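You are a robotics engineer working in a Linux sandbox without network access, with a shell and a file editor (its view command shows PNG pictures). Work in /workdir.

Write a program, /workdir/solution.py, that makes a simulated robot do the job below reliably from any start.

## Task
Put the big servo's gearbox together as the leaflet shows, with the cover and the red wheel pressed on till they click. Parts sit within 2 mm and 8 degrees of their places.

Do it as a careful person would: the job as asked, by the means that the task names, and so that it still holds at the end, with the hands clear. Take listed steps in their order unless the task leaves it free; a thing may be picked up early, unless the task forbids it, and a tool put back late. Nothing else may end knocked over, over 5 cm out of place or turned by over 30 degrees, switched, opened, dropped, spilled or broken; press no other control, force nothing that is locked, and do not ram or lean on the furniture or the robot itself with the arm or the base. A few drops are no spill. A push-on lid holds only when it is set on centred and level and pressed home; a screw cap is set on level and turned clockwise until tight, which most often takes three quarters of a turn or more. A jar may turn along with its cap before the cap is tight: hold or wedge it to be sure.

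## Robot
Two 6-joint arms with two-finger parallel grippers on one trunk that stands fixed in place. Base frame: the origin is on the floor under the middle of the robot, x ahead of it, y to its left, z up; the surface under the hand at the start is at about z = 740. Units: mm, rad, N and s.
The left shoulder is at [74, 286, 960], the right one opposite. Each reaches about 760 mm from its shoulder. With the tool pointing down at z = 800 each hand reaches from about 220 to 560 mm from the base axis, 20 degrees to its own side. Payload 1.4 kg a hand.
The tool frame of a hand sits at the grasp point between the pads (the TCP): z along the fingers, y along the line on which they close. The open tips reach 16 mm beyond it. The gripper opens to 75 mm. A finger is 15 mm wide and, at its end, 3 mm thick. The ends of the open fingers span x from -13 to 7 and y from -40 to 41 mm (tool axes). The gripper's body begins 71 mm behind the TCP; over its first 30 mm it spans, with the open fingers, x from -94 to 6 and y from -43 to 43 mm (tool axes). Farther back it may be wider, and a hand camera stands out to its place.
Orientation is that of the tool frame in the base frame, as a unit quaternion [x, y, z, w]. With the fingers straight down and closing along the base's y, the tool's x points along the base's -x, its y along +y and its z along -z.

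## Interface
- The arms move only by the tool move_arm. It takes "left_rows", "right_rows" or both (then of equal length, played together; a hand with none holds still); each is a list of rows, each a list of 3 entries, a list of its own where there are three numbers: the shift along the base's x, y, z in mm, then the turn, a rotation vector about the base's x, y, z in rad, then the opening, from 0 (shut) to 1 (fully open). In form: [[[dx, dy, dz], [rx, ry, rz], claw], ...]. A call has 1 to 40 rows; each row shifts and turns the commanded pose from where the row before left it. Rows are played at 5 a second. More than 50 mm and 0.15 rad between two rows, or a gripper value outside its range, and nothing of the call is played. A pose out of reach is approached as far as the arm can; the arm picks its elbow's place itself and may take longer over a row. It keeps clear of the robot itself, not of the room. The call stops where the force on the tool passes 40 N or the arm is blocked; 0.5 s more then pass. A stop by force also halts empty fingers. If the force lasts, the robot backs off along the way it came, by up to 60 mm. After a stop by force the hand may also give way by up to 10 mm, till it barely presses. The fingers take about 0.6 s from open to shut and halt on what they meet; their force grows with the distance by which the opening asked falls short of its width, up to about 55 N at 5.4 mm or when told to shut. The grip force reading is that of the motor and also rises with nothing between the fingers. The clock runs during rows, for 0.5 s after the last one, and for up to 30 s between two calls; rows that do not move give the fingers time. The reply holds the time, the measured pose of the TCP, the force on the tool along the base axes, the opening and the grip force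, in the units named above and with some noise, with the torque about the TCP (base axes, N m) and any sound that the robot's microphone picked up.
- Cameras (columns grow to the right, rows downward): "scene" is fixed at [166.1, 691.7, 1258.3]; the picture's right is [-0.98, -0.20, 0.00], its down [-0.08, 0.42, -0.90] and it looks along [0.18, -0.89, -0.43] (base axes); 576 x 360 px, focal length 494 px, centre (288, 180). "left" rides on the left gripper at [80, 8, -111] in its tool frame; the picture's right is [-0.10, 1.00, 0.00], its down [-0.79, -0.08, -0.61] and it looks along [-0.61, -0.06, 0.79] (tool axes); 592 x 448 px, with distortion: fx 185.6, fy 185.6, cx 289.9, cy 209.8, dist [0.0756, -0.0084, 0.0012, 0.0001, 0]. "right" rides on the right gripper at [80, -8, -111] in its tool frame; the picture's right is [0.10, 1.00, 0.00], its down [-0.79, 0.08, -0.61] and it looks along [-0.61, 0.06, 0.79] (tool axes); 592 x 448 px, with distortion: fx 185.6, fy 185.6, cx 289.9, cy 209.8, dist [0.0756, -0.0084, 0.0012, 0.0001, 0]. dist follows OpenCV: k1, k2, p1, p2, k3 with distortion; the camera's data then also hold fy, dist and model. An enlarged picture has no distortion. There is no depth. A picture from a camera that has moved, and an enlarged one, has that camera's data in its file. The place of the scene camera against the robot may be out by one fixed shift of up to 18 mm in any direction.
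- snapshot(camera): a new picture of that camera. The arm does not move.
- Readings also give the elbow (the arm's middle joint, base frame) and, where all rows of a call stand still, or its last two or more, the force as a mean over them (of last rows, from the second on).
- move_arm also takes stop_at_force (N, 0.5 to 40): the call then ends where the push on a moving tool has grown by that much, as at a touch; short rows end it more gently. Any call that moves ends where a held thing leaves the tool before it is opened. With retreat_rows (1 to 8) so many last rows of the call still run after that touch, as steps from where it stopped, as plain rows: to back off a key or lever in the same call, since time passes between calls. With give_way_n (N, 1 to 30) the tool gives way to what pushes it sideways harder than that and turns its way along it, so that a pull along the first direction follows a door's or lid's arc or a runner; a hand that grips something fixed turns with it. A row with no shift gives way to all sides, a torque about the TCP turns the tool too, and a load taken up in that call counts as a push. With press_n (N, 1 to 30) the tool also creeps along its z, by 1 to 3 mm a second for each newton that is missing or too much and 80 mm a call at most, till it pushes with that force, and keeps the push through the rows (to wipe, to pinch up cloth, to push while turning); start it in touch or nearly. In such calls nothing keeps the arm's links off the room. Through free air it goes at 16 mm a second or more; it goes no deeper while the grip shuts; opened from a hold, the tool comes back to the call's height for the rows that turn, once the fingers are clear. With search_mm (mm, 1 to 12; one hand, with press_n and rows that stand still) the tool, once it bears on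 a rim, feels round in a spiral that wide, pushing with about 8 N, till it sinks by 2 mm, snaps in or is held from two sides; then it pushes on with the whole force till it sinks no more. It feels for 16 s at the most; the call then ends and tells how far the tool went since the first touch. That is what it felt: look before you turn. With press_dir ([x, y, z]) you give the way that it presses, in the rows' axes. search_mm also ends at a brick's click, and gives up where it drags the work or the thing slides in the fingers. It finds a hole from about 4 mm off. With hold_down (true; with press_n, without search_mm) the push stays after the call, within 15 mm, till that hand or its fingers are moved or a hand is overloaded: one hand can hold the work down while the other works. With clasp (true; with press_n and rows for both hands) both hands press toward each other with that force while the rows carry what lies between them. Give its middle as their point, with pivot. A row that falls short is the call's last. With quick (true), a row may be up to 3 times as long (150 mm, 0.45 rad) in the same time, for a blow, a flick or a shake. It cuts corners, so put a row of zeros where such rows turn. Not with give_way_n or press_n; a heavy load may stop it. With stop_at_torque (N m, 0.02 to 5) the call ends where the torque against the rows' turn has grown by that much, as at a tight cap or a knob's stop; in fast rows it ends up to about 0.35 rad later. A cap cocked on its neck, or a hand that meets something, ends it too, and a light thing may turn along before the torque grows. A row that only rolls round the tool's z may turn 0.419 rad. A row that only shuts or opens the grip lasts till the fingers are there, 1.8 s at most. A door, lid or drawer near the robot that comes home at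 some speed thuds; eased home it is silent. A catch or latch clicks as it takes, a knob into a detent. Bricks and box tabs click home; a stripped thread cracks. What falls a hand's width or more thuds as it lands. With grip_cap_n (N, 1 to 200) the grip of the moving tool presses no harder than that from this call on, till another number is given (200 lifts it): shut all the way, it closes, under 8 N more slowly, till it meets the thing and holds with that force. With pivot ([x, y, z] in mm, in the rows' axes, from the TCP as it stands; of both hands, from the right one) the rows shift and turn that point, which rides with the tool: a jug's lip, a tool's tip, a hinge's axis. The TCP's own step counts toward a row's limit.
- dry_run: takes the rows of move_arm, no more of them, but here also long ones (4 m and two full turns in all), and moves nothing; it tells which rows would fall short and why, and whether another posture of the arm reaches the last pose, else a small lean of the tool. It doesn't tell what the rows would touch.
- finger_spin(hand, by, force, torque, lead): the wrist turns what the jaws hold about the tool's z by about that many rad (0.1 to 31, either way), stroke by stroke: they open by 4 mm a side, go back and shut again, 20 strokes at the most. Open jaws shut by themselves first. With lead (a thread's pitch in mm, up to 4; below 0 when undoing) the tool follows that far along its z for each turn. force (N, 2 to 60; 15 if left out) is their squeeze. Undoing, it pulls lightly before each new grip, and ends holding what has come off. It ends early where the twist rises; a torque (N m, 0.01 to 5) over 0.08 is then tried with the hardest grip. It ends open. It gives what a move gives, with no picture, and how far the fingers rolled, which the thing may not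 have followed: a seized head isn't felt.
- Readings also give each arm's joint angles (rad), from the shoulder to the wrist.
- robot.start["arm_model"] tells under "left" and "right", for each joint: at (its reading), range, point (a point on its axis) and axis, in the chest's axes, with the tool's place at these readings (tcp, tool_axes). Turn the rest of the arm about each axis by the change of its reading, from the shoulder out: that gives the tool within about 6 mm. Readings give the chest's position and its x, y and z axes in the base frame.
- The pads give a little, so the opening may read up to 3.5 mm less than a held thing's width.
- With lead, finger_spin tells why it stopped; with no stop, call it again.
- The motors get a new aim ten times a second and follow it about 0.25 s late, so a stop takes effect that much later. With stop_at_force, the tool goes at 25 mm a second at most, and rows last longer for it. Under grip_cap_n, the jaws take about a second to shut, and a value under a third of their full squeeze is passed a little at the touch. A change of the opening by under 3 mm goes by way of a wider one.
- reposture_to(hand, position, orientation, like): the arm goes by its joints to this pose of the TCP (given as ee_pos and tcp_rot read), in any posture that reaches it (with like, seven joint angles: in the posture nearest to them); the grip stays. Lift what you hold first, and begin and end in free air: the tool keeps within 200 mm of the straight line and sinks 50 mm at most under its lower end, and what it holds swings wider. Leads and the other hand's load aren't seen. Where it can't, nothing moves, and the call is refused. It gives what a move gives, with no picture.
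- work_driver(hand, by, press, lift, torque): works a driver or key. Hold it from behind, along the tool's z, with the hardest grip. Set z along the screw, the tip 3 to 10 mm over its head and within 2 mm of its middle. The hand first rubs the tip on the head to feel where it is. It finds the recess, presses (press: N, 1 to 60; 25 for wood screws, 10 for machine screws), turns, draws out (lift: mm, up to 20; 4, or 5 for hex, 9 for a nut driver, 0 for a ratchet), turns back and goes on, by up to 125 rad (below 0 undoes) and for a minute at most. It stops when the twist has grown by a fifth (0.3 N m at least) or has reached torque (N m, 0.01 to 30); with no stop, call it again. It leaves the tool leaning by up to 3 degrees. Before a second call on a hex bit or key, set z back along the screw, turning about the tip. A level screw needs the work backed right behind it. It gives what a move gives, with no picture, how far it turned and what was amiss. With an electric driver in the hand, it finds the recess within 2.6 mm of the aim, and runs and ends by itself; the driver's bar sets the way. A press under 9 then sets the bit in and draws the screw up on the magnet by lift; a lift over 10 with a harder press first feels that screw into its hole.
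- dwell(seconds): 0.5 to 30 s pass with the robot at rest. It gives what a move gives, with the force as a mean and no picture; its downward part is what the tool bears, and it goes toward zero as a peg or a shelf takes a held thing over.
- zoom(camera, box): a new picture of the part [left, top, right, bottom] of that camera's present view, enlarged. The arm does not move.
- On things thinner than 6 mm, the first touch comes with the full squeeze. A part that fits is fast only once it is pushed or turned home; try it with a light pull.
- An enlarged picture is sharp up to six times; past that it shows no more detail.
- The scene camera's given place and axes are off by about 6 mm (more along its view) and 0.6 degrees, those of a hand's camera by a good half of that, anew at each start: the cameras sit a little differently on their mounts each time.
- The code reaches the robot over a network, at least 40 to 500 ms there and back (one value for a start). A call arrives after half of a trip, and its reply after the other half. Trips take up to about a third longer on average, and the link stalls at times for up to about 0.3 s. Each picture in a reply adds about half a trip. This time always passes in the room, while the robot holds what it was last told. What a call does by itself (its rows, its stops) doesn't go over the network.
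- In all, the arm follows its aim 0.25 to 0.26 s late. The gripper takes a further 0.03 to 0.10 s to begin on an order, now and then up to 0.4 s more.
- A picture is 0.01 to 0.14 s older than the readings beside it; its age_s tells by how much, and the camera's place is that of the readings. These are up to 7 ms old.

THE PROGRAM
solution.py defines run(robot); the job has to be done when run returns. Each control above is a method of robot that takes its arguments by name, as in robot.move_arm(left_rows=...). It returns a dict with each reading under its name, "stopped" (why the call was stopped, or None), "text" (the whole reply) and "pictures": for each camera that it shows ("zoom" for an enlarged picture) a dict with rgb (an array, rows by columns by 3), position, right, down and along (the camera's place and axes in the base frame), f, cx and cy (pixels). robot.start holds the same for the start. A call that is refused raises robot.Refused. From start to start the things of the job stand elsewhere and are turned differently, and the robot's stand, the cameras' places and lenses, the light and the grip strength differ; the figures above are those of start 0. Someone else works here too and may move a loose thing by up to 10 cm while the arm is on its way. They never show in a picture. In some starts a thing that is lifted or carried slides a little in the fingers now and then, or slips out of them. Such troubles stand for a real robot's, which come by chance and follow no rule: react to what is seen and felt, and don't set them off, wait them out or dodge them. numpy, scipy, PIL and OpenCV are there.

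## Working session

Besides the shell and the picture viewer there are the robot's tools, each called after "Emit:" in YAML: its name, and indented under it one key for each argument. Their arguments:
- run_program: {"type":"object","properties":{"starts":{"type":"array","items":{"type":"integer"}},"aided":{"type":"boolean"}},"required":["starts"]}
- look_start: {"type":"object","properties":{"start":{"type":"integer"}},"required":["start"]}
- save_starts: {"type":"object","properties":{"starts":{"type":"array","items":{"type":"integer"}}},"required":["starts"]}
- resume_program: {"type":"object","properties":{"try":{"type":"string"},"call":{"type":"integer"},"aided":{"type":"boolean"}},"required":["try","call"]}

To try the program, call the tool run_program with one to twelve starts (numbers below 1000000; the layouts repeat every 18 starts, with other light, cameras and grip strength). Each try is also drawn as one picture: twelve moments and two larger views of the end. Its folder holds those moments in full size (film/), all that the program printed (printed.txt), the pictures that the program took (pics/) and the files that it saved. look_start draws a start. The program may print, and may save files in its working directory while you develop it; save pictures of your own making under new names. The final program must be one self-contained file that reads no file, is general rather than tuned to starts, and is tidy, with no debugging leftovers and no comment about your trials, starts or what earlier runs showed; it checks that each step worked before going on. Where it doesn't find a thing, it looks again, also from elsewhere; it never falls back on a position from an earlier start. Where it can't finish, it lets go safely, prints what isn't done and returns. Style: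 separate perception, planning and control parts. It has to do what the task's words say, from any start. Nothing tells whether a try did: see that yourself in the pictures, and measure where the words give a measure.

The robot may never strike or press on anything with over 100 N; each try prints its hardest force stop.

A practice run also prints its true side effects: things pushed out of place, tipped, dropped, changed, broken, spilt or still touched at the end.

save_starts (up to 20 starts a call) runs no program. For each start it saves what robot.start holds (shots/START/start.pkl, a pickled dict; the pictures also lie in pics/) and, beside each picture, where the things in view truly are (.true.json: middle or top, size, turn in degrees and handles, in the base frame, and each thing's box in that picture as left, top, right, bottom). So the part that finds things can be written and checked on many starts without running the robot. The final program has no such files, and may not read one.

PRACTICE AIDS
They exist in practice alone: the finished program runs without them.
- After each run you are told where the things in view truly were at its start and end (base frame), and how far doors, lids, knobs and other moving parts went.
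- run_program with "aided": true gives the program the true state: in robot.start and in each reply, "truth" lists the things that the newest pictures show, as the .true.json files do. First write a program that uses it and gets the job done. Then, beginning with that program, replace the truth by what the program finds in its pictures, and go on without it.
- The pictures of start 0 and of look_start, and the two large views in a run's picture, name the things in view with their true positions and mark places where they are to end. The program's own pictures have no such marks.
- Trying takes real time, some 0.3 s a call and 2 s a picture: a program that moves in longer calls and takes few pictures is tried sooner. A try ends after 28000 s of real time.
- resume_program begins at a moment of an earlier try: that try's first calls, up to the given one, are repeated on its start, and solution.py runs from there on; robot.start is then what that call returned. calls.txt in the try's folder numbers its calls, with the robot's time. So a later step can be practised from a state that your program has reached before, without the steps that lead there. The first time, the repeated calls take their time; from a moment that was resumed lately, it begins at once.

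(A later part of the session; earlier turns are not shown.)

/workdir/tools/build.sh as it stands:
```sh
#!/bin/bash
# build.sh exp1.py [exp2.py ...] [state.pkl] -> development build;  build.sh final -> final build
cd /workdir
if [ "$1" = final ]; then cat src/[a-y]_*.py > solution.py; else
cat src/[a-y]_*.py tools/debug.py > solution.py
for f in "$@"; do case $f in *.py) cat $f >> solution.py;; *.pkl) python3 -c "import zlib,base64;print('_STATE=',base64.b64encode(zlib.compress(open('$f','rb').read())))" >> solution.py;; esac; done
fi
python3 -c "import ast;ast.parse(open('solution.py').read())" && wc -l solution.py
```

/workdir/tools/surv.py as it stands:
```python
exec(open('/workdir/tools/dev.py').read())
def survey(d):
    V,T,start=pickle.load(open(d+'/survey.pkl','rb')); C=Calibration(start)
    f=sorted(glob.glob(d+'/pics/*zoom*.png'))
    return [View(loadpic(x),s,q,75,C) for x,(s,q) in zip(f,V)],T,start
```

```bash
cd /workdir && cat src/e_eyes.py src/g_search.py src/h_planner.py
```

```text
# ======================================================================================
# Perception: looking at things with the hand cameras
# ======================================================================================

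class View:
    """One enlarged picture, with the arm's state at that moment."""

    def __init__(self, picture, side, joints, width, calibration):
        self.picture, self.side, self.joints, self.calibration = picture, side, joints, calibration
        self.fingers = fingers(width)

    @property
    def camera(self):
        return self.calibration.camera(self.side, self.joints)

    @property
    def tool(self):
        return self.calibration.tool(self.side, self.joints)

    def fit(self, model, guesses, others, spread, slack, enough=0.85):
        """Matches a model near any of the guessed poses. others are (model, pose) pairs that may hide it."""
        into_camera = inverse(self.camera)
        hiding = self.fingers.at(into_camera @ self.tool)
        for other, place in others:
            hiding += other.at(into_camera @ place)
        return match(self.picture, model, [into_camera @ guess for guess in guesses], hiding, spread, slack, enough)

    def along_sight(self, place, depths):
        """The pose moved toward or away from the camera by each of depths."""
        ray = unit(place[:3, 3] - self.camera[:3, 3])
        return [pose(ray * depth) @ place for depth in depths]


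class Eyes:
    def __init__(self, robot, calibration):
        self.robot, self.calibration = robot, calibration
        self.lenses = {side: Picture(robot.start["pictures"][side]) for side in SIDES}

    def _view(self, arm, data):
        return View(Picture(data), arm.side, arm.joints, arm.width, self.calibration)

    def wide(self, arm):
        return self._view(arm, self.robot.snapshot(camera=arm.side)["pictures"][arm.side])

    def _zoom(self, arm, centre, half):
        box = np.r_[centre - half, centre + half].tolist()
        return self._view(arm, self.robot.zoom(camera=arm.side, box=box)["pictures"]["zoom"])

    def ahead(self, arm):
        """An enlarged picture of the part of the view that the fingers leave free."""
        size = self.lenses[arm.side].size
        return self._zoom(arm, size * [0.5, 0.27], size * 0.27)

    def close(self, arm, points, border=8.0):
        """An enlarged picture that holds the given points with a border of that many mm."""
        lens = self.lenses[arm.side]
        points = apply(inverse(arm.camera), np.atleast_2d(points))
        pixels = lens.project(points)
        extent = np.ptp(pixels, axis=0) + 2 * border * lens.focal / max(points[:, 2].mean(), 50)
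        half = lens.size / 2 * np.clip((extent / lens.size).max(), 1 / 6, 0.8)
        return self._zoom(arm, np.clip((pixels.min(0) + pixels.max(0)) / 2 + 0.5, half, lens.size - half), half)

    def learn_mount(self, arm):
        """Finds the camera's true place on the hand from the look of the open fingers."""
        corners = [[x, side * (arm.width / 2 + y), z] for side in (1, -1) for x, y, z in ((0, 3, FINGERTIP), (5, 10, -25))]
        view = self.close(arm, apply(arm.tool, corners))
        fit = match(view.picture, view.fingers, [inverse(self.calibration.mount(arm.side))], (), Calibration.SPREAD[[6, 7, 8, 9, 10, 11]], 12)
        if fit.share > 0.6:
            self.calibration.add(arm.side, view.joints, fit, False)
        return fit.share > 0.6

    def learn_servo(self, view, slack):
        """Improves the calibration with this view, if it shows the servo well."""
        fit = view.fit(SERVO, [self.calibration.servo], (), (10, 10, 10, 0.06, 0.06, 0.1), slack)
        good = fit.share > 0.7 and fit.count > 100
        if good:
            self.calibration.add(view.side, view.joints, fit, True)
        return good


def corners_of(model, place):
    points = np.vstack([solid.points for solid in model.solids])
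    return apply(place, points[::2])


class Lost(Exception):
    """A thing is not where it was expected."""


class NotFound(Exception):
    """A thing is not seen from anywhere."""


class Watch:
    """Follows a part in a hand, and the servo below it, through the camera of that hand."""

    FIRM = (0.08, 0.08, 0.08, 0.002, 0.002, 0.05)
    LOOSE = (3, 3, 3, 0.05, 0.05, 0.1)
    BODY = np.array([[x, y, z] for x in (-35, 35) for y in (-19, 19) for z in (24, 50)])

    def __init__(self, eyes, arm, model, in_hand, assembly):
        self.eyes, self.arm, self.model, self.assembly = eyes, arm, model, assembly
        self.in_hand = self.reference = in_hand
        self.servo = eyes.calibration.servo

    @property
    def place(self):
        return self.arm.tool @ self.in_hand

    @property
    def relative(self):
        """The part's pose in the servo's frame."""
        return inverse(self.servo) @ self.place

    def _follow_part(self, view, others, afresh):
        expected = view.tool @ self.reference
        firm = Fit(expected) if afresh else view.fit(self.model, [expected], others, self.FIRM, 1.5, 0.72)
        in_hand = inverse(view.tool) @ view.camera @ firm.place
        unmoved = firm.share > 0.55 and np.linalg.norm(offset(self.reference, in_hand)[:3]) < 0.8
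        if not unmoved or firm.share < 0.68:
            loose = view.fit(self.model, view.along_sight(expected, (0, 3, -3)), others, self.LOOSE, 8, 0.8)
            if loose.share > (firm.share + 0.2 if unmoved else 0.55):
                in_hand = self.reference = inverse(view.tool) @ view.camera @ loose.place
            elif not unmoved:
                raise Lost(f"the {self.model.name} is not seen in the hand")
        self.in_hand = in_hand

    def look_at_part(self):
        self._follow_part(self.eyes.close(self.arm, corners_of(self.model, self.place), 12), (), True)

    def look(self, afresh=False):
        """Measures the part and the servo in one picture."""
        view = self.eyes.close(self.arm, np.vstack([corners_of(self.model, self.place), apply(self.servo, self.BODY)]), 4)
        self._follow_part(view, [(self.assembly, self.servo)], afresh)
        hiding = [(self.model, self.place)]
        level = upright(self.servo[:3, 3], yaw_of(self.servo))
        fit = view.fit(self.assembly, [level], hiding, (2, 2, 2, 0.005, 0.005, 0.02), 6, 0.7)
        if fit.share < 0.5:
            raise Lost("the servo is not seen under the hand")
        self.servo = view.camera @ fit.place
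        return self.relative


# ======================================================================================
# Perception: searching the bench
# ======================================================================================

def ramp(values, low, high):
    return np.clip((values - low) / (high - low), 0, 1)


class TopView:
    """A view redrawn from straight above, with how much each cell looks like each material."""

    STEP = 2.0
    CELLS = np.stack(np.meshgrid(np.arange(130, 660, STEP), np.arange(-420, 421, STEP), indexing="ij"), -1)
    CORE = (np.abs(CELLS - [360, -30]) < [170, 230]).all(-1)
    LEVEL = BENCH + 10
    FOOTPRINTS = {"servo": (56, 32), "cover": (36, 20), "red wheel": (15,), "output gear": (14,), "nylon gear": (13,)}

    def __init__(self, view, others=()):
        self.view, self.others = view, others
        picture, into_camera = view.picture, inverse(view.camera)
        clear = np.full(picture.rgb.shape[:2], 255, np.uint8)
        for model, place in [(view.fingers, view.tool), *others]:
            for solid in model.solids:
                corners = picture.project(apply(into_camera @ place, solid.points)).clip(-5000, 5000)
                cv2.fillConvexPoly(clear, cv2.convexHull(corners.astype(np.int32)), 0)
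        points = apply(into_camera, np.dstack([self.CELLS, np.full(self.CORE.shape, self.LEVEL)]))
        pixels = picture.project(points).astype(np.float32)
        self.seen = (cv2.remap(cv2.erode(clear, np.ones((5, 5))), pixels, None, cv2.INTER_NEAREST) > 0) & (unit(points)[..., 2] > 0.45)
        rgb = cv2.remap(picture.rgb, pixels, None, cv2.INTER_LINEAR) + 4
        sample = rgb[self.seen & self.CORE] if (self.seen & self.CORE).sum() > 500 else rgb[self.seen]
        rgb = np.where(self.seen[..., None], rgb / np.median(sample, 0), 1) if len(sample) else np.ones_like(rgb)
        red, green, blue = np.moveaxis(rgb, -1, 0)
        light, colour = rgb.mean(-1), np.ptp(rgb, axis=-1) / rgb.max(-1)
        grey = ramp(colour, 0.35, 0.2)
        bare = self.seen * grey * ramp(light, 0.72, 0.82) * ramp(light, 1.35, 1.25) + 1e-4
        local = cv2.GaussianBlur(bare * light, (0, 0), 9) / cv2.GaussianBlur(bare, (0, 0), 9)
        self.blue = ramp(red / blue, 0.6, 0.4)
        self.looks = {"servo": np.maximum(ramp(light, 0.78, 0.62) * grey, 0.5 * self.blue),
                      "cover": ramp(light, 0.68, 0.5) * grey,
                      "red wheel": ramp(green / red, 0.48, 0.32) * ramp(red, 0.3, 0.45),
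                      "output gear": ramp(blue / green, 0.75, 0.55) * ramp(green / red, 0.55, 0.68),
                      "nylon gear": cv2.dilate(ramp(light / local, 1.06, 1.14) * grey * self.seen, np.ones((2, 2)))}
        self.cluttered = np.where(self.seen, 1 - ramp(light, 0.58, 0.74) * ramp(light / local, 1.14, 1.06) * grey, 0.4)

    def _mean(self, values, size, yaw, inner=None, outer=0.0):
        """The mean of values over a footprint that is grown by outer, less the one that is grown by inner."""
        span = np.arange(-int((np.hypot.reduce(size) + outer) / self.STEP) - 1, 0) * self.STEP
        x, y = np.meshgrid(*[np.r_[span, 0, -span[::-1]]] * 2, indexing="ij")
        x, y = x * np.cos(yaw) + y * np.sin(yaw), y * np.cos(yaw) - x * np.sin(yaw)
        beyond = np.hypot(x, y) - size[0] if len(size) == 1 else np.maximum(np.abs(x) - size[0], np.abs(y) - size[1])
        kernel = (beyond <= outer) & (True if inner is None else beyond > inner)
        return cv2.filter2D(values.astype(np.float32), -1, (kernel / kernel.sum()).astype(np.float32))

    def candidates(self, model, count=3):
        """Upright poses where a patch of the model's size and colour lies on the bare bench, the likeliest first."""
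        size, looks = self.FOOTPRINTS[model.name], self.looks[model.name]
        yaws = [0.0] if len(size) == 1 else np.arange(0, np.pi, np.pi / 24)
        scores = np.array([self._mean(looks, size, yaw) - self._mean(self.cluttered, size, yaw, 6, 14) for yaw in yaws])
        score = scores.max(0)
        if model is SERVO:
            score *= ramp(self._mean(self.blue, (55,), 0), 0.01, 0.04)
        found = []
        while len(found) < count and score.max() > 0.15:
            cell = np.unravel_index(score.argmax(), score.shape)
            found.append((upright([*self.CELLS[cell], BENCH], yaws[scores[:, cell[0], cell[1]].argmax()]), score[cell]))
            score[np.linalg.norm(self.CELLS - self.CELLS[cell], axis=-1) < 1.5 * size[-1] + 10] = 0
        return found


NEEDED_MERIT = {"servo": 1.1, "cover": 1.35, "red wheel": 0.9, "output gear": 0.9, "nylon gear": 1.45}


def on_bench(view, place):
    """The upright pose on the bench that lies in the same line of sight as place."""
    eye = view.camera[:3, 3]
    ray = place[:3, 3] - eye
    return upright(eye + ray * (BENCH - eye[2]) / ray[2], yaw_of(place))


def search(views, model, others=()):
    """The likeliest pose of a model on the bench in any of the views, or None."""
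    plain, best, found = model.plain(), NEEDED_MERIT[model.name], None
    for view in views:
        for guess, score in TopView(view, others).candidates(model):
            for turn in (0, np.pi) if model is COVER else (0,):
                if score + 1 > best:
                    fit = view.fit(plain, [guess @ upright(0, turn)], others, (15, 15, 15, 0.04, 0.04, 0.1), 16)
                    merit = score + fit.share * min(fit.count / 80, 1)
                    if merit > best:
                        best, found = merit, on_bench(view, view.camera @ fit.place) if fit.share > 0.7 else guess
    return found


def bare_spots(views, others, room):
    """The cells of the bench that have so much bare room around them."""
    tops = [TopView(view, others) for view in views]
    bare = np.any([top.seen & (top.cluttered < 0.5) for top in tops], 0)
    bare &= ~np.any([top.seen & (top.cluttered > 0.5) for top in tops], 0)
    bare = cv2.medianBlur(bare.astype(np.uint8), 3)
    return TopView.CELLS[cv2.distanceTransform(bare, cv2.DIST_L2, 5) * TopView.STEP > room]


def servo_sighting(view, guess):
    """The servo's fit near the guess, and how much the motor's brass pinion favours either end for it."""
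    fits = [view.fit(SERVO, [guess @ upright(0, turn)], (), (15, 15, 15, 0.06, 0.06, 0.1), 20) for turn in (0, np.pi)]
    fit = max(fits, key=lambda one: one.share)
    pixels = view.picture.project(apply(fit.place, [[MOTOR_PINION, 0, DECK + 3], [-MOTOR_PINION, 0, DECK + 3]]))
    here, opposite = view.picture.sample(CHANNEL_NAMES.index("brass"), pixels[None], 2.0)[0]
    if opposite - here > 20:
        fit = view.fit(SERVO, [view.camera @ fit.place @ upright(0, np.pi)], (), (15, 15, 15, 0.06, 0.06, 0.1), 4)
    return fit if fit.share > 0.7 and abs(opposite - here) > 20 else None


def measure(view, model, guess, others, slack):
    """The pose of a part that lies near the guess, or None if it is not there."""
    if slack > 6:
        rough = view.fit(model.plain(), [guess], others, (6, 6, 6, 0.02, 0.02, 0.15), slack)
        if rough.share < 0.25:
            return None
        guess, slack = view.camera @ rough.place, 2.5
    fit = view.fit(model, view.along_sight(guess, (0, -4, 4)), others, (4, 4, 4, 0.02, 0.02, 0.1), slack, 0.8)
    return view.camera @ fit.place if fit.share > 0.6 else None


# ======================================================================================
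# Planning: which arm takes a part, and how it holds it
# ======================================================================================

class Move:
    """An arm takes a part with this pitch and yaw of the hand, and sets it down at spot, or in its seat if that is None."""

    def __init__(self, cost, arm, pitch, yaw, final_yaw, spot=None):
        self.cost, self.arm, self.pitch, self.yaw, self.final_yaw, self.spot = cost, arm, pitch, yaw, final_yaw, spot


def grasp_pose(part, place, yaw, pitch):
    """The tool pose that holds a part between the fingertips, with the hand turned as near to yaw as the part allows."""
    turn = yaw - yaw_of(place)
    turn = turn if part.round else np.round(turn / np.pi) * np.pi
    return place @ hand_pose([0, 0, part.tips + 3 + 4 * abs(pitch)], turn, pitch) @ pose([-PAD_MIDDLE, 0, 3 - FINGERTIP])


def hand_points(opening):
    """Points on the fingers, the gripper's body and the camera, in the tool frame."""
    shares = np.linspace(0, 1, 5)[:, None, None]
    edges = [solid.points[solid.ends[:, 0]] * shares + solid.points[solid.ends[:, 1]] * (1 - shares) for solid in fingers(opening).solids]
    body = np.mgrid[-94:7:25, -43:44:43, -71:-70].reshape(3, -1).T
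    camera = np.mgrid[20:106:17, -30:31:20, -115:-84:30].reshape(3, -1).T
    return np.vstack([edge.reshape(-1, 3) for edge in edges] + [body, camera])


class Planner:
    PITCHES = (0.0, -0.12, -0.24, -0.36, -0.48, -0.6)
    TURNS = np.radians(np.arange(-100, 101, 20))
    DETOUR = 9.0

    def __init__(self, arms, calibration):
        self.arms, self.calibration = arms, calibration

    @staticmethod
    def _strain(arm, tool):
        """How badly the arm can be steered at this pose: it grows with a straight elbow and near the joints' stops."""
        joints = arm.joints_for(tool)
        if joints is None or arm.chain.margin(joints) < 0.1:
            return np.inf
        return ((max(1.15 - joints[ELBOW], 0) / 0.3) ** 2 + (max(0.3 - arm.chain.margin(joints), 0) / 0.15) ** 2
                + (joints[WRIST_ROLL] / 2) ** 2)

    def _crowding(self, arm, part, place, tool, points, obstacles):
        """How near the hand comes to other things, and how much of the part they hide from its camera."""
        points, eye = apply(tool, points), (tool @ self.calibration.mount(arm.side))[:3, 3]
        outline = corners_of(part.model, place)
        room, hidden = 18.0, np.zeros(len(outline), bool)
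        for model, where in obstacles:
            if np.linalg.norm(where[:2, 3] - place[:2, 3]) < model.radius + 130:
                local, local_eye, local_outline = (apply(inverse(where), p) for p in (points, eye, outline))
                for solid in model.solids:
                    room = min(room, (local @ solid.planes[:, :3].T + solid.planes[:, 3]).max(1).min())
                    hidden |= solid.hit(local_eye, local_outline - local_eye) < 1
        return np.inf if room < 2 or points[:, 2].min() < place[2, 3] + 0.5 else ((18 - room) / 6) ** 2 + 8 * hidden.mean()

    def _holds(self, arm, part, place, obstacles=()):
        """The lowest cost and the yaw for it, for each way in which the part can sit in the hand."""
        points, best = hand_points(part.opening), {}
        yaws = arm.heading(place[:3, 3]) + self.TURNS if part.round else yaw_of(place) + np.array([0, np.pi])
        for pitch in self.PITCHES:
            for k, yaw in enumerate(yaws):
                tool, way = grasp_pose(part, place, yaw, pitch), (pitch, 0 if part.round else k)
                cost, lowest = self._strain(arm, tool) + (pitch / 0.3) ** 2 / 2, best.get(way, (np.inf,))[0]
                if cost < lowest:
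                    cost += self._crowding(arm, part, place, tool, points, obstacles)
                if cost < lowest:
                    best[way] = cost, yaw
        return best

    @staticmethod
    def _join(sources, targets, weight, spot=None):
        moves = [Move(cost + weight * targets[arm][way][0], arm, way[0], yaw, targets[arm][way][1], spot)
                 for arm, holds in sources.items() for way, (cost, yaw) in holds.items() if way in targets[arm]]
        return min(moves, key=lambda move: move.cost, default=Move(np.inf, None, 0, 0, 0))

    def plan(self, part, place, obstacles, spots):
        """The next move: into the seat, or to one of the bare spots if the part is much better taken from there."""
        sources = {arm: self._holds(arm, part, place, obstacles) for arm in self.arms}
        seats = {arm: self._holds(arm, part, self.calibration.servo @ part.seat) for arm in self.arms}
        best = self._join(sources, seats, 2)
        if best.cost > self.DETOUR + 3:
            for spot in self._choose(spots()):
                for yaw in (0.0,) if part.round else np.arange(8) * np.pi / 4:
                    there = upright([*spot, BENCH], yaw)
                    holds = {arm: self._holds(arm, part, there, obstacles) for arm in self.arms}
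                    move = self._join(sources, holds, 1, there)
                    move.cost += self._join(holds, seats, 2).cost + self.DETOUR
                    best = min(best, move, key=lambda one: one.cost)
        if best.arm is None:
            raise Unreachable(f"no hand can take the {part.name} where it lies")
        return best

    def _choose(self, spots):
        """The spot that is handiest for both arms, and the one for each of them."""
        if not len(spots):
            return []
        strain = np.array([np.abs(np.linalg.norm(spots - arm.chain.points[0][:2], axis=1) - 330) for arm in self.arms])
        return spots[np.unique([(np.array(share) @ strain ** 2).argmin() for share in ((1, 1), (1, 0.15), (0.15, 1))])]
```

```bash
cd /workdir && cat tools/debug.py tools/brief.py tools/ov.py; cat tools/t_plan.py; ls tools
```

```text
# ---- development only ----
import pickle, time as _time
np.set_printoptions(precision=2, suppress=True, linewidth=200)
_LOG = []
_match = match
_N = [0]
VERBOSE = 0
def match(picture, model, guesses, others, spread, slack, enough=0.85):
    t = _time.process_time()
    fit = _match(picture, model, guesses, others, spread, slack, enough)
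    _LOG.append(dict(kind='match', call=getattr(picture, 'call', 0), model=model.name, guesses=guesses, others=[(s.material, s.points, p) for s, p in others], spread=spread, slack=slack,
                     place=fit.place, share=fit.share, count=fit.count, weight=fit.weight))
    if VERBOSE: print(f"   fit#{getattr(picture, 'call', 0)} {model.name} share {fit.share:.2f} n {fit.count} moved", offset(guesses[0], fit.place) * [1, 1, 1, 57.3, 57.3, 57.3], f"{_time.process_time() - t:.1f}s")
    return fit
_pinit = Picture.__init__
def _pinit2(self, data):
    _pinit(self, data); self.call = _N[0]
Picture.__init__ = _pinit2
class Spy:
    def __init__(self, robot, first=0):
        self.robot = robot; self.start = robot.start; self.Refused = robot.Refused; _N[0] = first; self.truth = {}
        _LOG.append(dict(kind='start', call=first, reply={k: v for k, v in robot.start.items() if k != 'pictures'}))
        for t in robot.start.get('truth', []): self.truth[t['name']] = t
    def __getattr__(self, name):
        def call(**kw):
            r = getattr(self.robot, name)(**kw); _N[0] += 1
            for t in r.get('truth', []) or []: self.truth[t['name']] = t
            _LOG.append(dict(kind=name, call=_N[0], kw=kw, reply={k: v for k, v in r.items() if k != 'pictures'}))
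            if r.get('stopped'): print(f"   #{_N[0]} stopped:", r['stopped'])
            for line in r['text'].splitlines():
                if any(w in line.lower() for w in ('sound', 'heard', 'click', 'thud')): print(f"   #{_N[0]} text:", line)
            return r
        return call
def flush():
    pickle.dump(_LOG, open('log.pkl', 'wb'))
def dg(a, b):
    return offset(a, b) * [1, 1, 1, 57.3, 57.3, 57.3]
import io as _io, base64 as _b64, zlib as _zlib
class _P(pickle.Pickler):
    def persistent_id(self, o):
        if isinstance(o, Spy): return ('robot', '')
        if isinstance(o, (type, Model)) or type(o).__name__ in ('Part', 'function'):
            for k, v in globals().items():
                if v is o and k[0] != '_' and getattr(o, '__module__', __name__) == __name__: return ('global', k)
        if isinstance(o, Part): return ('part', PARTS.index(o))
        if isinstance(o, np.ndarray) and o.size > 100000: return ('none', '')
def checkpoint(obj):
    with open(f'state_{_N[0]}.pkl', 'wb') as f: _P(f).dump((_N[0], obj))
def restore(robot):
    class U(pickle.Unpickler):
        def persistent_load(self, p): return PARTS[p[1]] if p[0] == 'part' else robot if p[0] == 'robot' else None if p[0] == 'none' else globals()[p[1]]
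    n, obj = U(_io.BytesIO(_zlib.decompress(_b64.b64decode(_STATE)))).load(); _N[0] = n
    return obj

def _trace(cls, name, after):
    inner = getattr(cls, name)
    def outer(self, *a, **k):
        r = inner(self, *a, **k); after(self, r, *a, **k); return r
    setattr(cls, name, outer)
_ACT = []
for _m in ('go', 'creep', 'ease', 'wiggle', 'push', 'grip'):
    _trace(Arm, _m, lambda s, r, *a, _m=_m, **k: _ACT.append(_m + (f"{a[1]:.0f}={s.force[2]:.0f}" if _m == 'push' else '')))
def _looked(w, r=None, *a, **k):
    x = [p.x for p in PARTS if p.model is w.model][0]; rel = w.relative; sh = [f"{e['share']:.2f}" for e in _LOG[-4:] if e['kind'] == 'match' and e['call'] == _N[0]]
    print(f"#{_N[0]} {w.model.name[:5]} {','.join(_ACT):12s}", *(['rel', rel[:3, 3] - [x, 0, 0], 'tilt', np.degrees(rel[2, :2]).round(1), f'yaw {np.degrees(yaw_of(rel)):.1f}'] if r is not None else []), f'F {w.arm.force[2]:.0f} held', dg(pose(rotation=DOWN), w.in_hand)[:3], np.degrees(w.in_hand[:2, 2]).round(1), f'w {w.arm.width}', *sh); _ACT.clear()
_trace(Watch, 'look', _looked); _trace(Watch, 'look_at_part', _looked)

def _shares(): return ' '.join(f"{e['share']:.2f}" for e in _LOG[-8:] if e['kind'] == 'match' and e['call'] == _N[0])
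def _planned(p, m, part, place, *a):
    print(f"#{_N[0]} PLAN {part.name} at {place[:2,3].round()} yaw {np.degrees(yaw_of(place)):.0f}: {m.arm.side} cost {m.cost:.1f} pitch {m.pitch} yaw {np.degrees(m.yaw):.0f}->{np.degrees(m.final_yaw):.0f}", '' if m.spot is None else f'RELAY {m.spot[:2,3]} {np.degrees(yaw_of(m.spot)):.0f}'); _ACT.clear()
_trace(Planner, 'plan', _planned)
def _at(j, r, arm, part, place, slack):
    print(f"#{_N[0]}  at {r[:3,3].round(1)} in tool {(inverse(arm.tool)@r)[:3,3].round(1)} {_shares()}"); _ACT.clear()
_trace(Job, 'look_at', _at)
_trace(Job, 'calibrate', lambda j, r, arm: print(f"#{_N[0]} calibrated {arm.side}", (j.calibration.errors[arm.side] * ([1e3] * 6 + [1] * 3 + [1e3] * 3)).round(), j.calibration.servo[:3, 3].round(), f"{np.degrees(yaw_of(j.calibration.servo)):.0f} n {len(j.calibration.sightings)}"))
def _seated(j, r, arm, part):
    m = [e for e in _LOG[-6:] if e['kind'] == 'match']; print(f"#{_N[0]} SEATED {part.name} {r} t {arm.reply['time']:.0f}", dg(m[-2]['place'] @ part.seat, m[-1]['place']).round(1), _shares())
_trace(Job, 'seated', _seated)
_attempt = Job.attempt
def _attempt2(self, part):
    checkpoint(self); return _attempt(self, part)
Job.attempt = _attempt2
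_run = run
def run(robot):
    robot = Spy(robot)
    try:
        if '_STATE' not in globals(): return _run(robot)
        job = restore(robot)
        for part in PARTS[len(job.fitted):]:
            if not any(job.attempt(part) for _ in range(job.ATTEMPTS)): break
            job.fitted.append(part); job.assembly = assembled(job.fitted)
        job.finish()
    finally: flush()
import sys,re,glob
for d in sorted(glob.glob(f'runs/{sys.argv[1]}*')):
    print('==',d); seq=[]
    def out():
        if seq: print('   ',' '.join(seq)); seq.clear()
    for l in open(d+'/printed.txt'):
        l=l.rstrip(); m=re.match(r'#(\d+) (nylon|outpu|cover|red w) (\S*) +rel \[([^\]]*)\]',l)
        if m:
            v=[float(x) for x in m[4].split()]; a=m[3][:1]+(str(m[3].count('creep')) if 'creep' in m[3] else ''); seq.append(f"{a}({v[0]:.1f},{v[1]:.1f},{v[2]:.0f})" if len(sys.argv)>2 else f"{a}{v[2]:.0f}")
        elif 'heard' in l: seq.append(l.split()[-1].upper())
        elif re.match(r'#\d+  at',l): seq.append('at' if len(sys.argv)<=2 else 'at'+re.search(r'tool (\[.*\])',l)[1])
        elif re.match(r'#\d+ \S+.*held',l): seq.append('held'+re.sub(r' +',' ',l.split('held')[1]))
        else: out(); print(re.sub(r' +',' ',l)[:170])
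    out()
exec(open('/workdir/tools/dev.py').read())
R=Run(sys.argv[1]); cols=int(sys.argv[2]); sc=float(sys.argv[3])
calls=[int(c) for c in sys.argv[4:]] or list(R.files)
tile([R.overlay(c,sc) for c in calls],cols)
exec(open('/workdir/tools/surv.py').read())
import time
class Rb: pass
N=['nylon gear','output gear','gear cover','servo wheel']
for d in sorted(glob.glob('runs/02[56]*'),key=lambda x:x[-2:])[int(sys.argv[1])::2]:
    V,T,st=survey(d); rb=Rb(); rb.start=st; C=V[0].calibration; arms=[Arm(rb,s,C) for s in SIDES]; P=Planner(arms,C)
    for v in V:
        g=search([v],SERVO)
        if g is not None:
            f=servo_sighting(v,g)
            if f is not None: C.add(v.side,v.joints,f,True)
    pl={p:upright(T[n]['centre'][:2]+[740],np.radians(T[n]['yaw']+180)) for p,n in zip(PARTS,N)}
    out=f"{d[-2:]} S {C.servo[:2,3].round()} {np.degrees(yaw_of(C.servo)):.0f}"
    for i,p in enumerate(PARTS):
        t=time.time(); fx=[(assembled(PARTS[:i]),C.servo)]
        m=P.plan(p,pl[p],fx+[(q.model,pl[q]) for q in PARTS[i+1:]],lambda:bare_spots(V,fx,p.model.radius+22))
        out+=f" | {m.arm.side[0]} {m.cost:.1f} p{m.pitch} {np.degrees(m.yaw):.0f}>{np.degrees(m.final_yaw):.0f}"+('' if m.spot is None else f" RELAY{m.spot[:2,3]}")+f" {time.time()-t:.0f}s"
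    print(out)
aimdrift.py
an1.py
an2.py
ba_brass.py
ba_cover.py
ba_finger.py
ba_parts.py
ba_seat.py
ba_seat2.py
ba_servo.py
brief.py
build.sh
cal5.py
cog.py
debug.py
dev.py
fitkin.py
gores.py
grid.py
jdiff.py
jlib.py
kin.py
lab_parts.py
lib0.py
mont.py
ov.py
pulses.py
pulses2.py
reach.py
reach2.py
show.py
stiff.py
surv.py
t_plan.py
t_search.py
trk.py
truths.py
v_search.py
```

```bash
cd /workdir && (python3 tools/t_plan.py 0 > /tmp/p0.txt 2>&1 & python3 tools/t_plan.py 1 > /tmp/p1.txt 2>&1; wait); cat /tmp/p0.txt /tmp/p1.txt | sort; tools/build.sh
```

```text
18 S [387. -32.] 89 | r 0.0 p0.0 10>40 3s | r 0.0 p0.0 64>38 1s | l 1.1 p-0.12 28>269 0s | r 0.0 p0.0 25>38 2s
19 S [432.  61.] 87 | l 0.1 p0.0 -28>-32 2s | l 0.2 p-0.12 -41>-34 1s | r 10.1 p0.0 88>360 RELAY[226.  10.] 2s | r 2.0 p-0.24 27>43 2s
20 S [379. -37.] 90 | r 0.7 p-0.12 78>40 1s | r 0.0 p0.0 25>38 2s | l 0.7 p-0.12 357>270 0s | r 0.0 p0.0 58>38 2s
21 S [380.  18.] 90 | l 0.3 p-0.12 -32>-40 1s | l 0.0 p0.0 -9>-42 2s | l 0.5 p0.0 2>270 0s | l 0.0 p0.0 -64>-42 1s
22 S [388. -32.] 89 | l 0.2 p-0.12 -38>-45 1s | r 0.0 p0.0 54>38 1s | r 0.8 p0.0 -63>89 0s | r 0.2 p-0.12 29>38 2s
23 S [385. -24.] 90 | r 0.0 p0.0 65>41 1s | r 0.2 p-0.12 54>39 1s | r 0.4 p0.0 97>90 0s | r 0.2 p0.0 102>39 1s
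24 S [493.  68.] 91 | l 4.7 p-0.36 -47>-27 3s | l 1.0 p-0.24 -47>-29 2s | l 2.0 p-0.24 34>271 0s | r 4.0 p-0.48 28>40 2s
25 S [422. -77.] 91 | r 0.0 p0.0 23>33 2s | r 0.0 p0.0 44>30 1s | r 0.8 p0.0 109>91 0s | r 0.0 p0.0 32>30 2s
26 S [387.  18.] 90 | l 0.6 p-0.12 -50>-40 2s | l 0.1 p0.0 -45>-42 1s | r 9.7 p0.0 40>360 RELAY[264. -28.] 2s | l 0.1 p0.0 -27>-62 1s
27 S [437.  68.] 91 | l 1.2 p-0.24 -43>-31 1s | l 0.2 p-0.12 -8>-33 2s | l 0.8 p0.0 13>271 0s | l 0.2 p-0.12 -28>-33 2s
28 S [487. 123.] 91 | l 0.3 p-0.12 -3>-21 3s | l 0.3 p-0.12 -31>-24 2s | r 12.1 p-0.36 62>90 RELAY[296.  48.] 3s | l 0.4 p-0.12 -49>-24 2s
29 S [442. -82.] 90 | r 0.2 p0.0 54>11 1s | r 0.0 p0.0 29>29 2s | r 1.1 p0.0 -91>90 0s | r 0.1 p0.0 6>29 2s
30 S [442.  17.] 91 | r 1.0 p-0.24 30>40 1s | r 1.0 p-0.24 22>39 2s | l 5.2 p-0.36 288>271 0s | l 1.0 p-0.24 -45>-37 1s
31 S [435. -80.] 90 | r 0.1 p0.0 48>51 2s | r 0.8 p0.0 -76>29 2s | r 10.7 p0.0 76>315 RELAY[238.   6.] 2s | r 0.0 p0.0 8>29 2s
32 S [388. -25.] 90 | r 0.0 p0.0 10>41 2s | r 0.0 p0.0 23>39 1s | r 0.6 p0.0 104>90 0s | r 0.1 p0.0 67>39 1s
33 S [374. -34.] 91 | r 0.2 p0.0 83>41 2s | l 0.7 p-0.12 -28>-48 1s | r 0.9 p0.0 -78>91 0s | l 0.3 p-0.12 -29>-48 1s
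34 S [376. 127.] 91 | l 0.0 p0.0 -43>-27 2s | l 0.0 p0.0 -20>-30 2s | r 10.5 p0.0 111>315 RELAY[276.  72.] 3s | l 0.1 p0.0 -15>-30 1s
35 S [494. -32.] 90 | r 1.9 p-0.24 22>33 2s | r 1.2 p-0.24 42>31 2s | l 5.6 p-0.48 20>270 0s | r 1.4 p-0.24 53>31 2s
1654 solution.py
```

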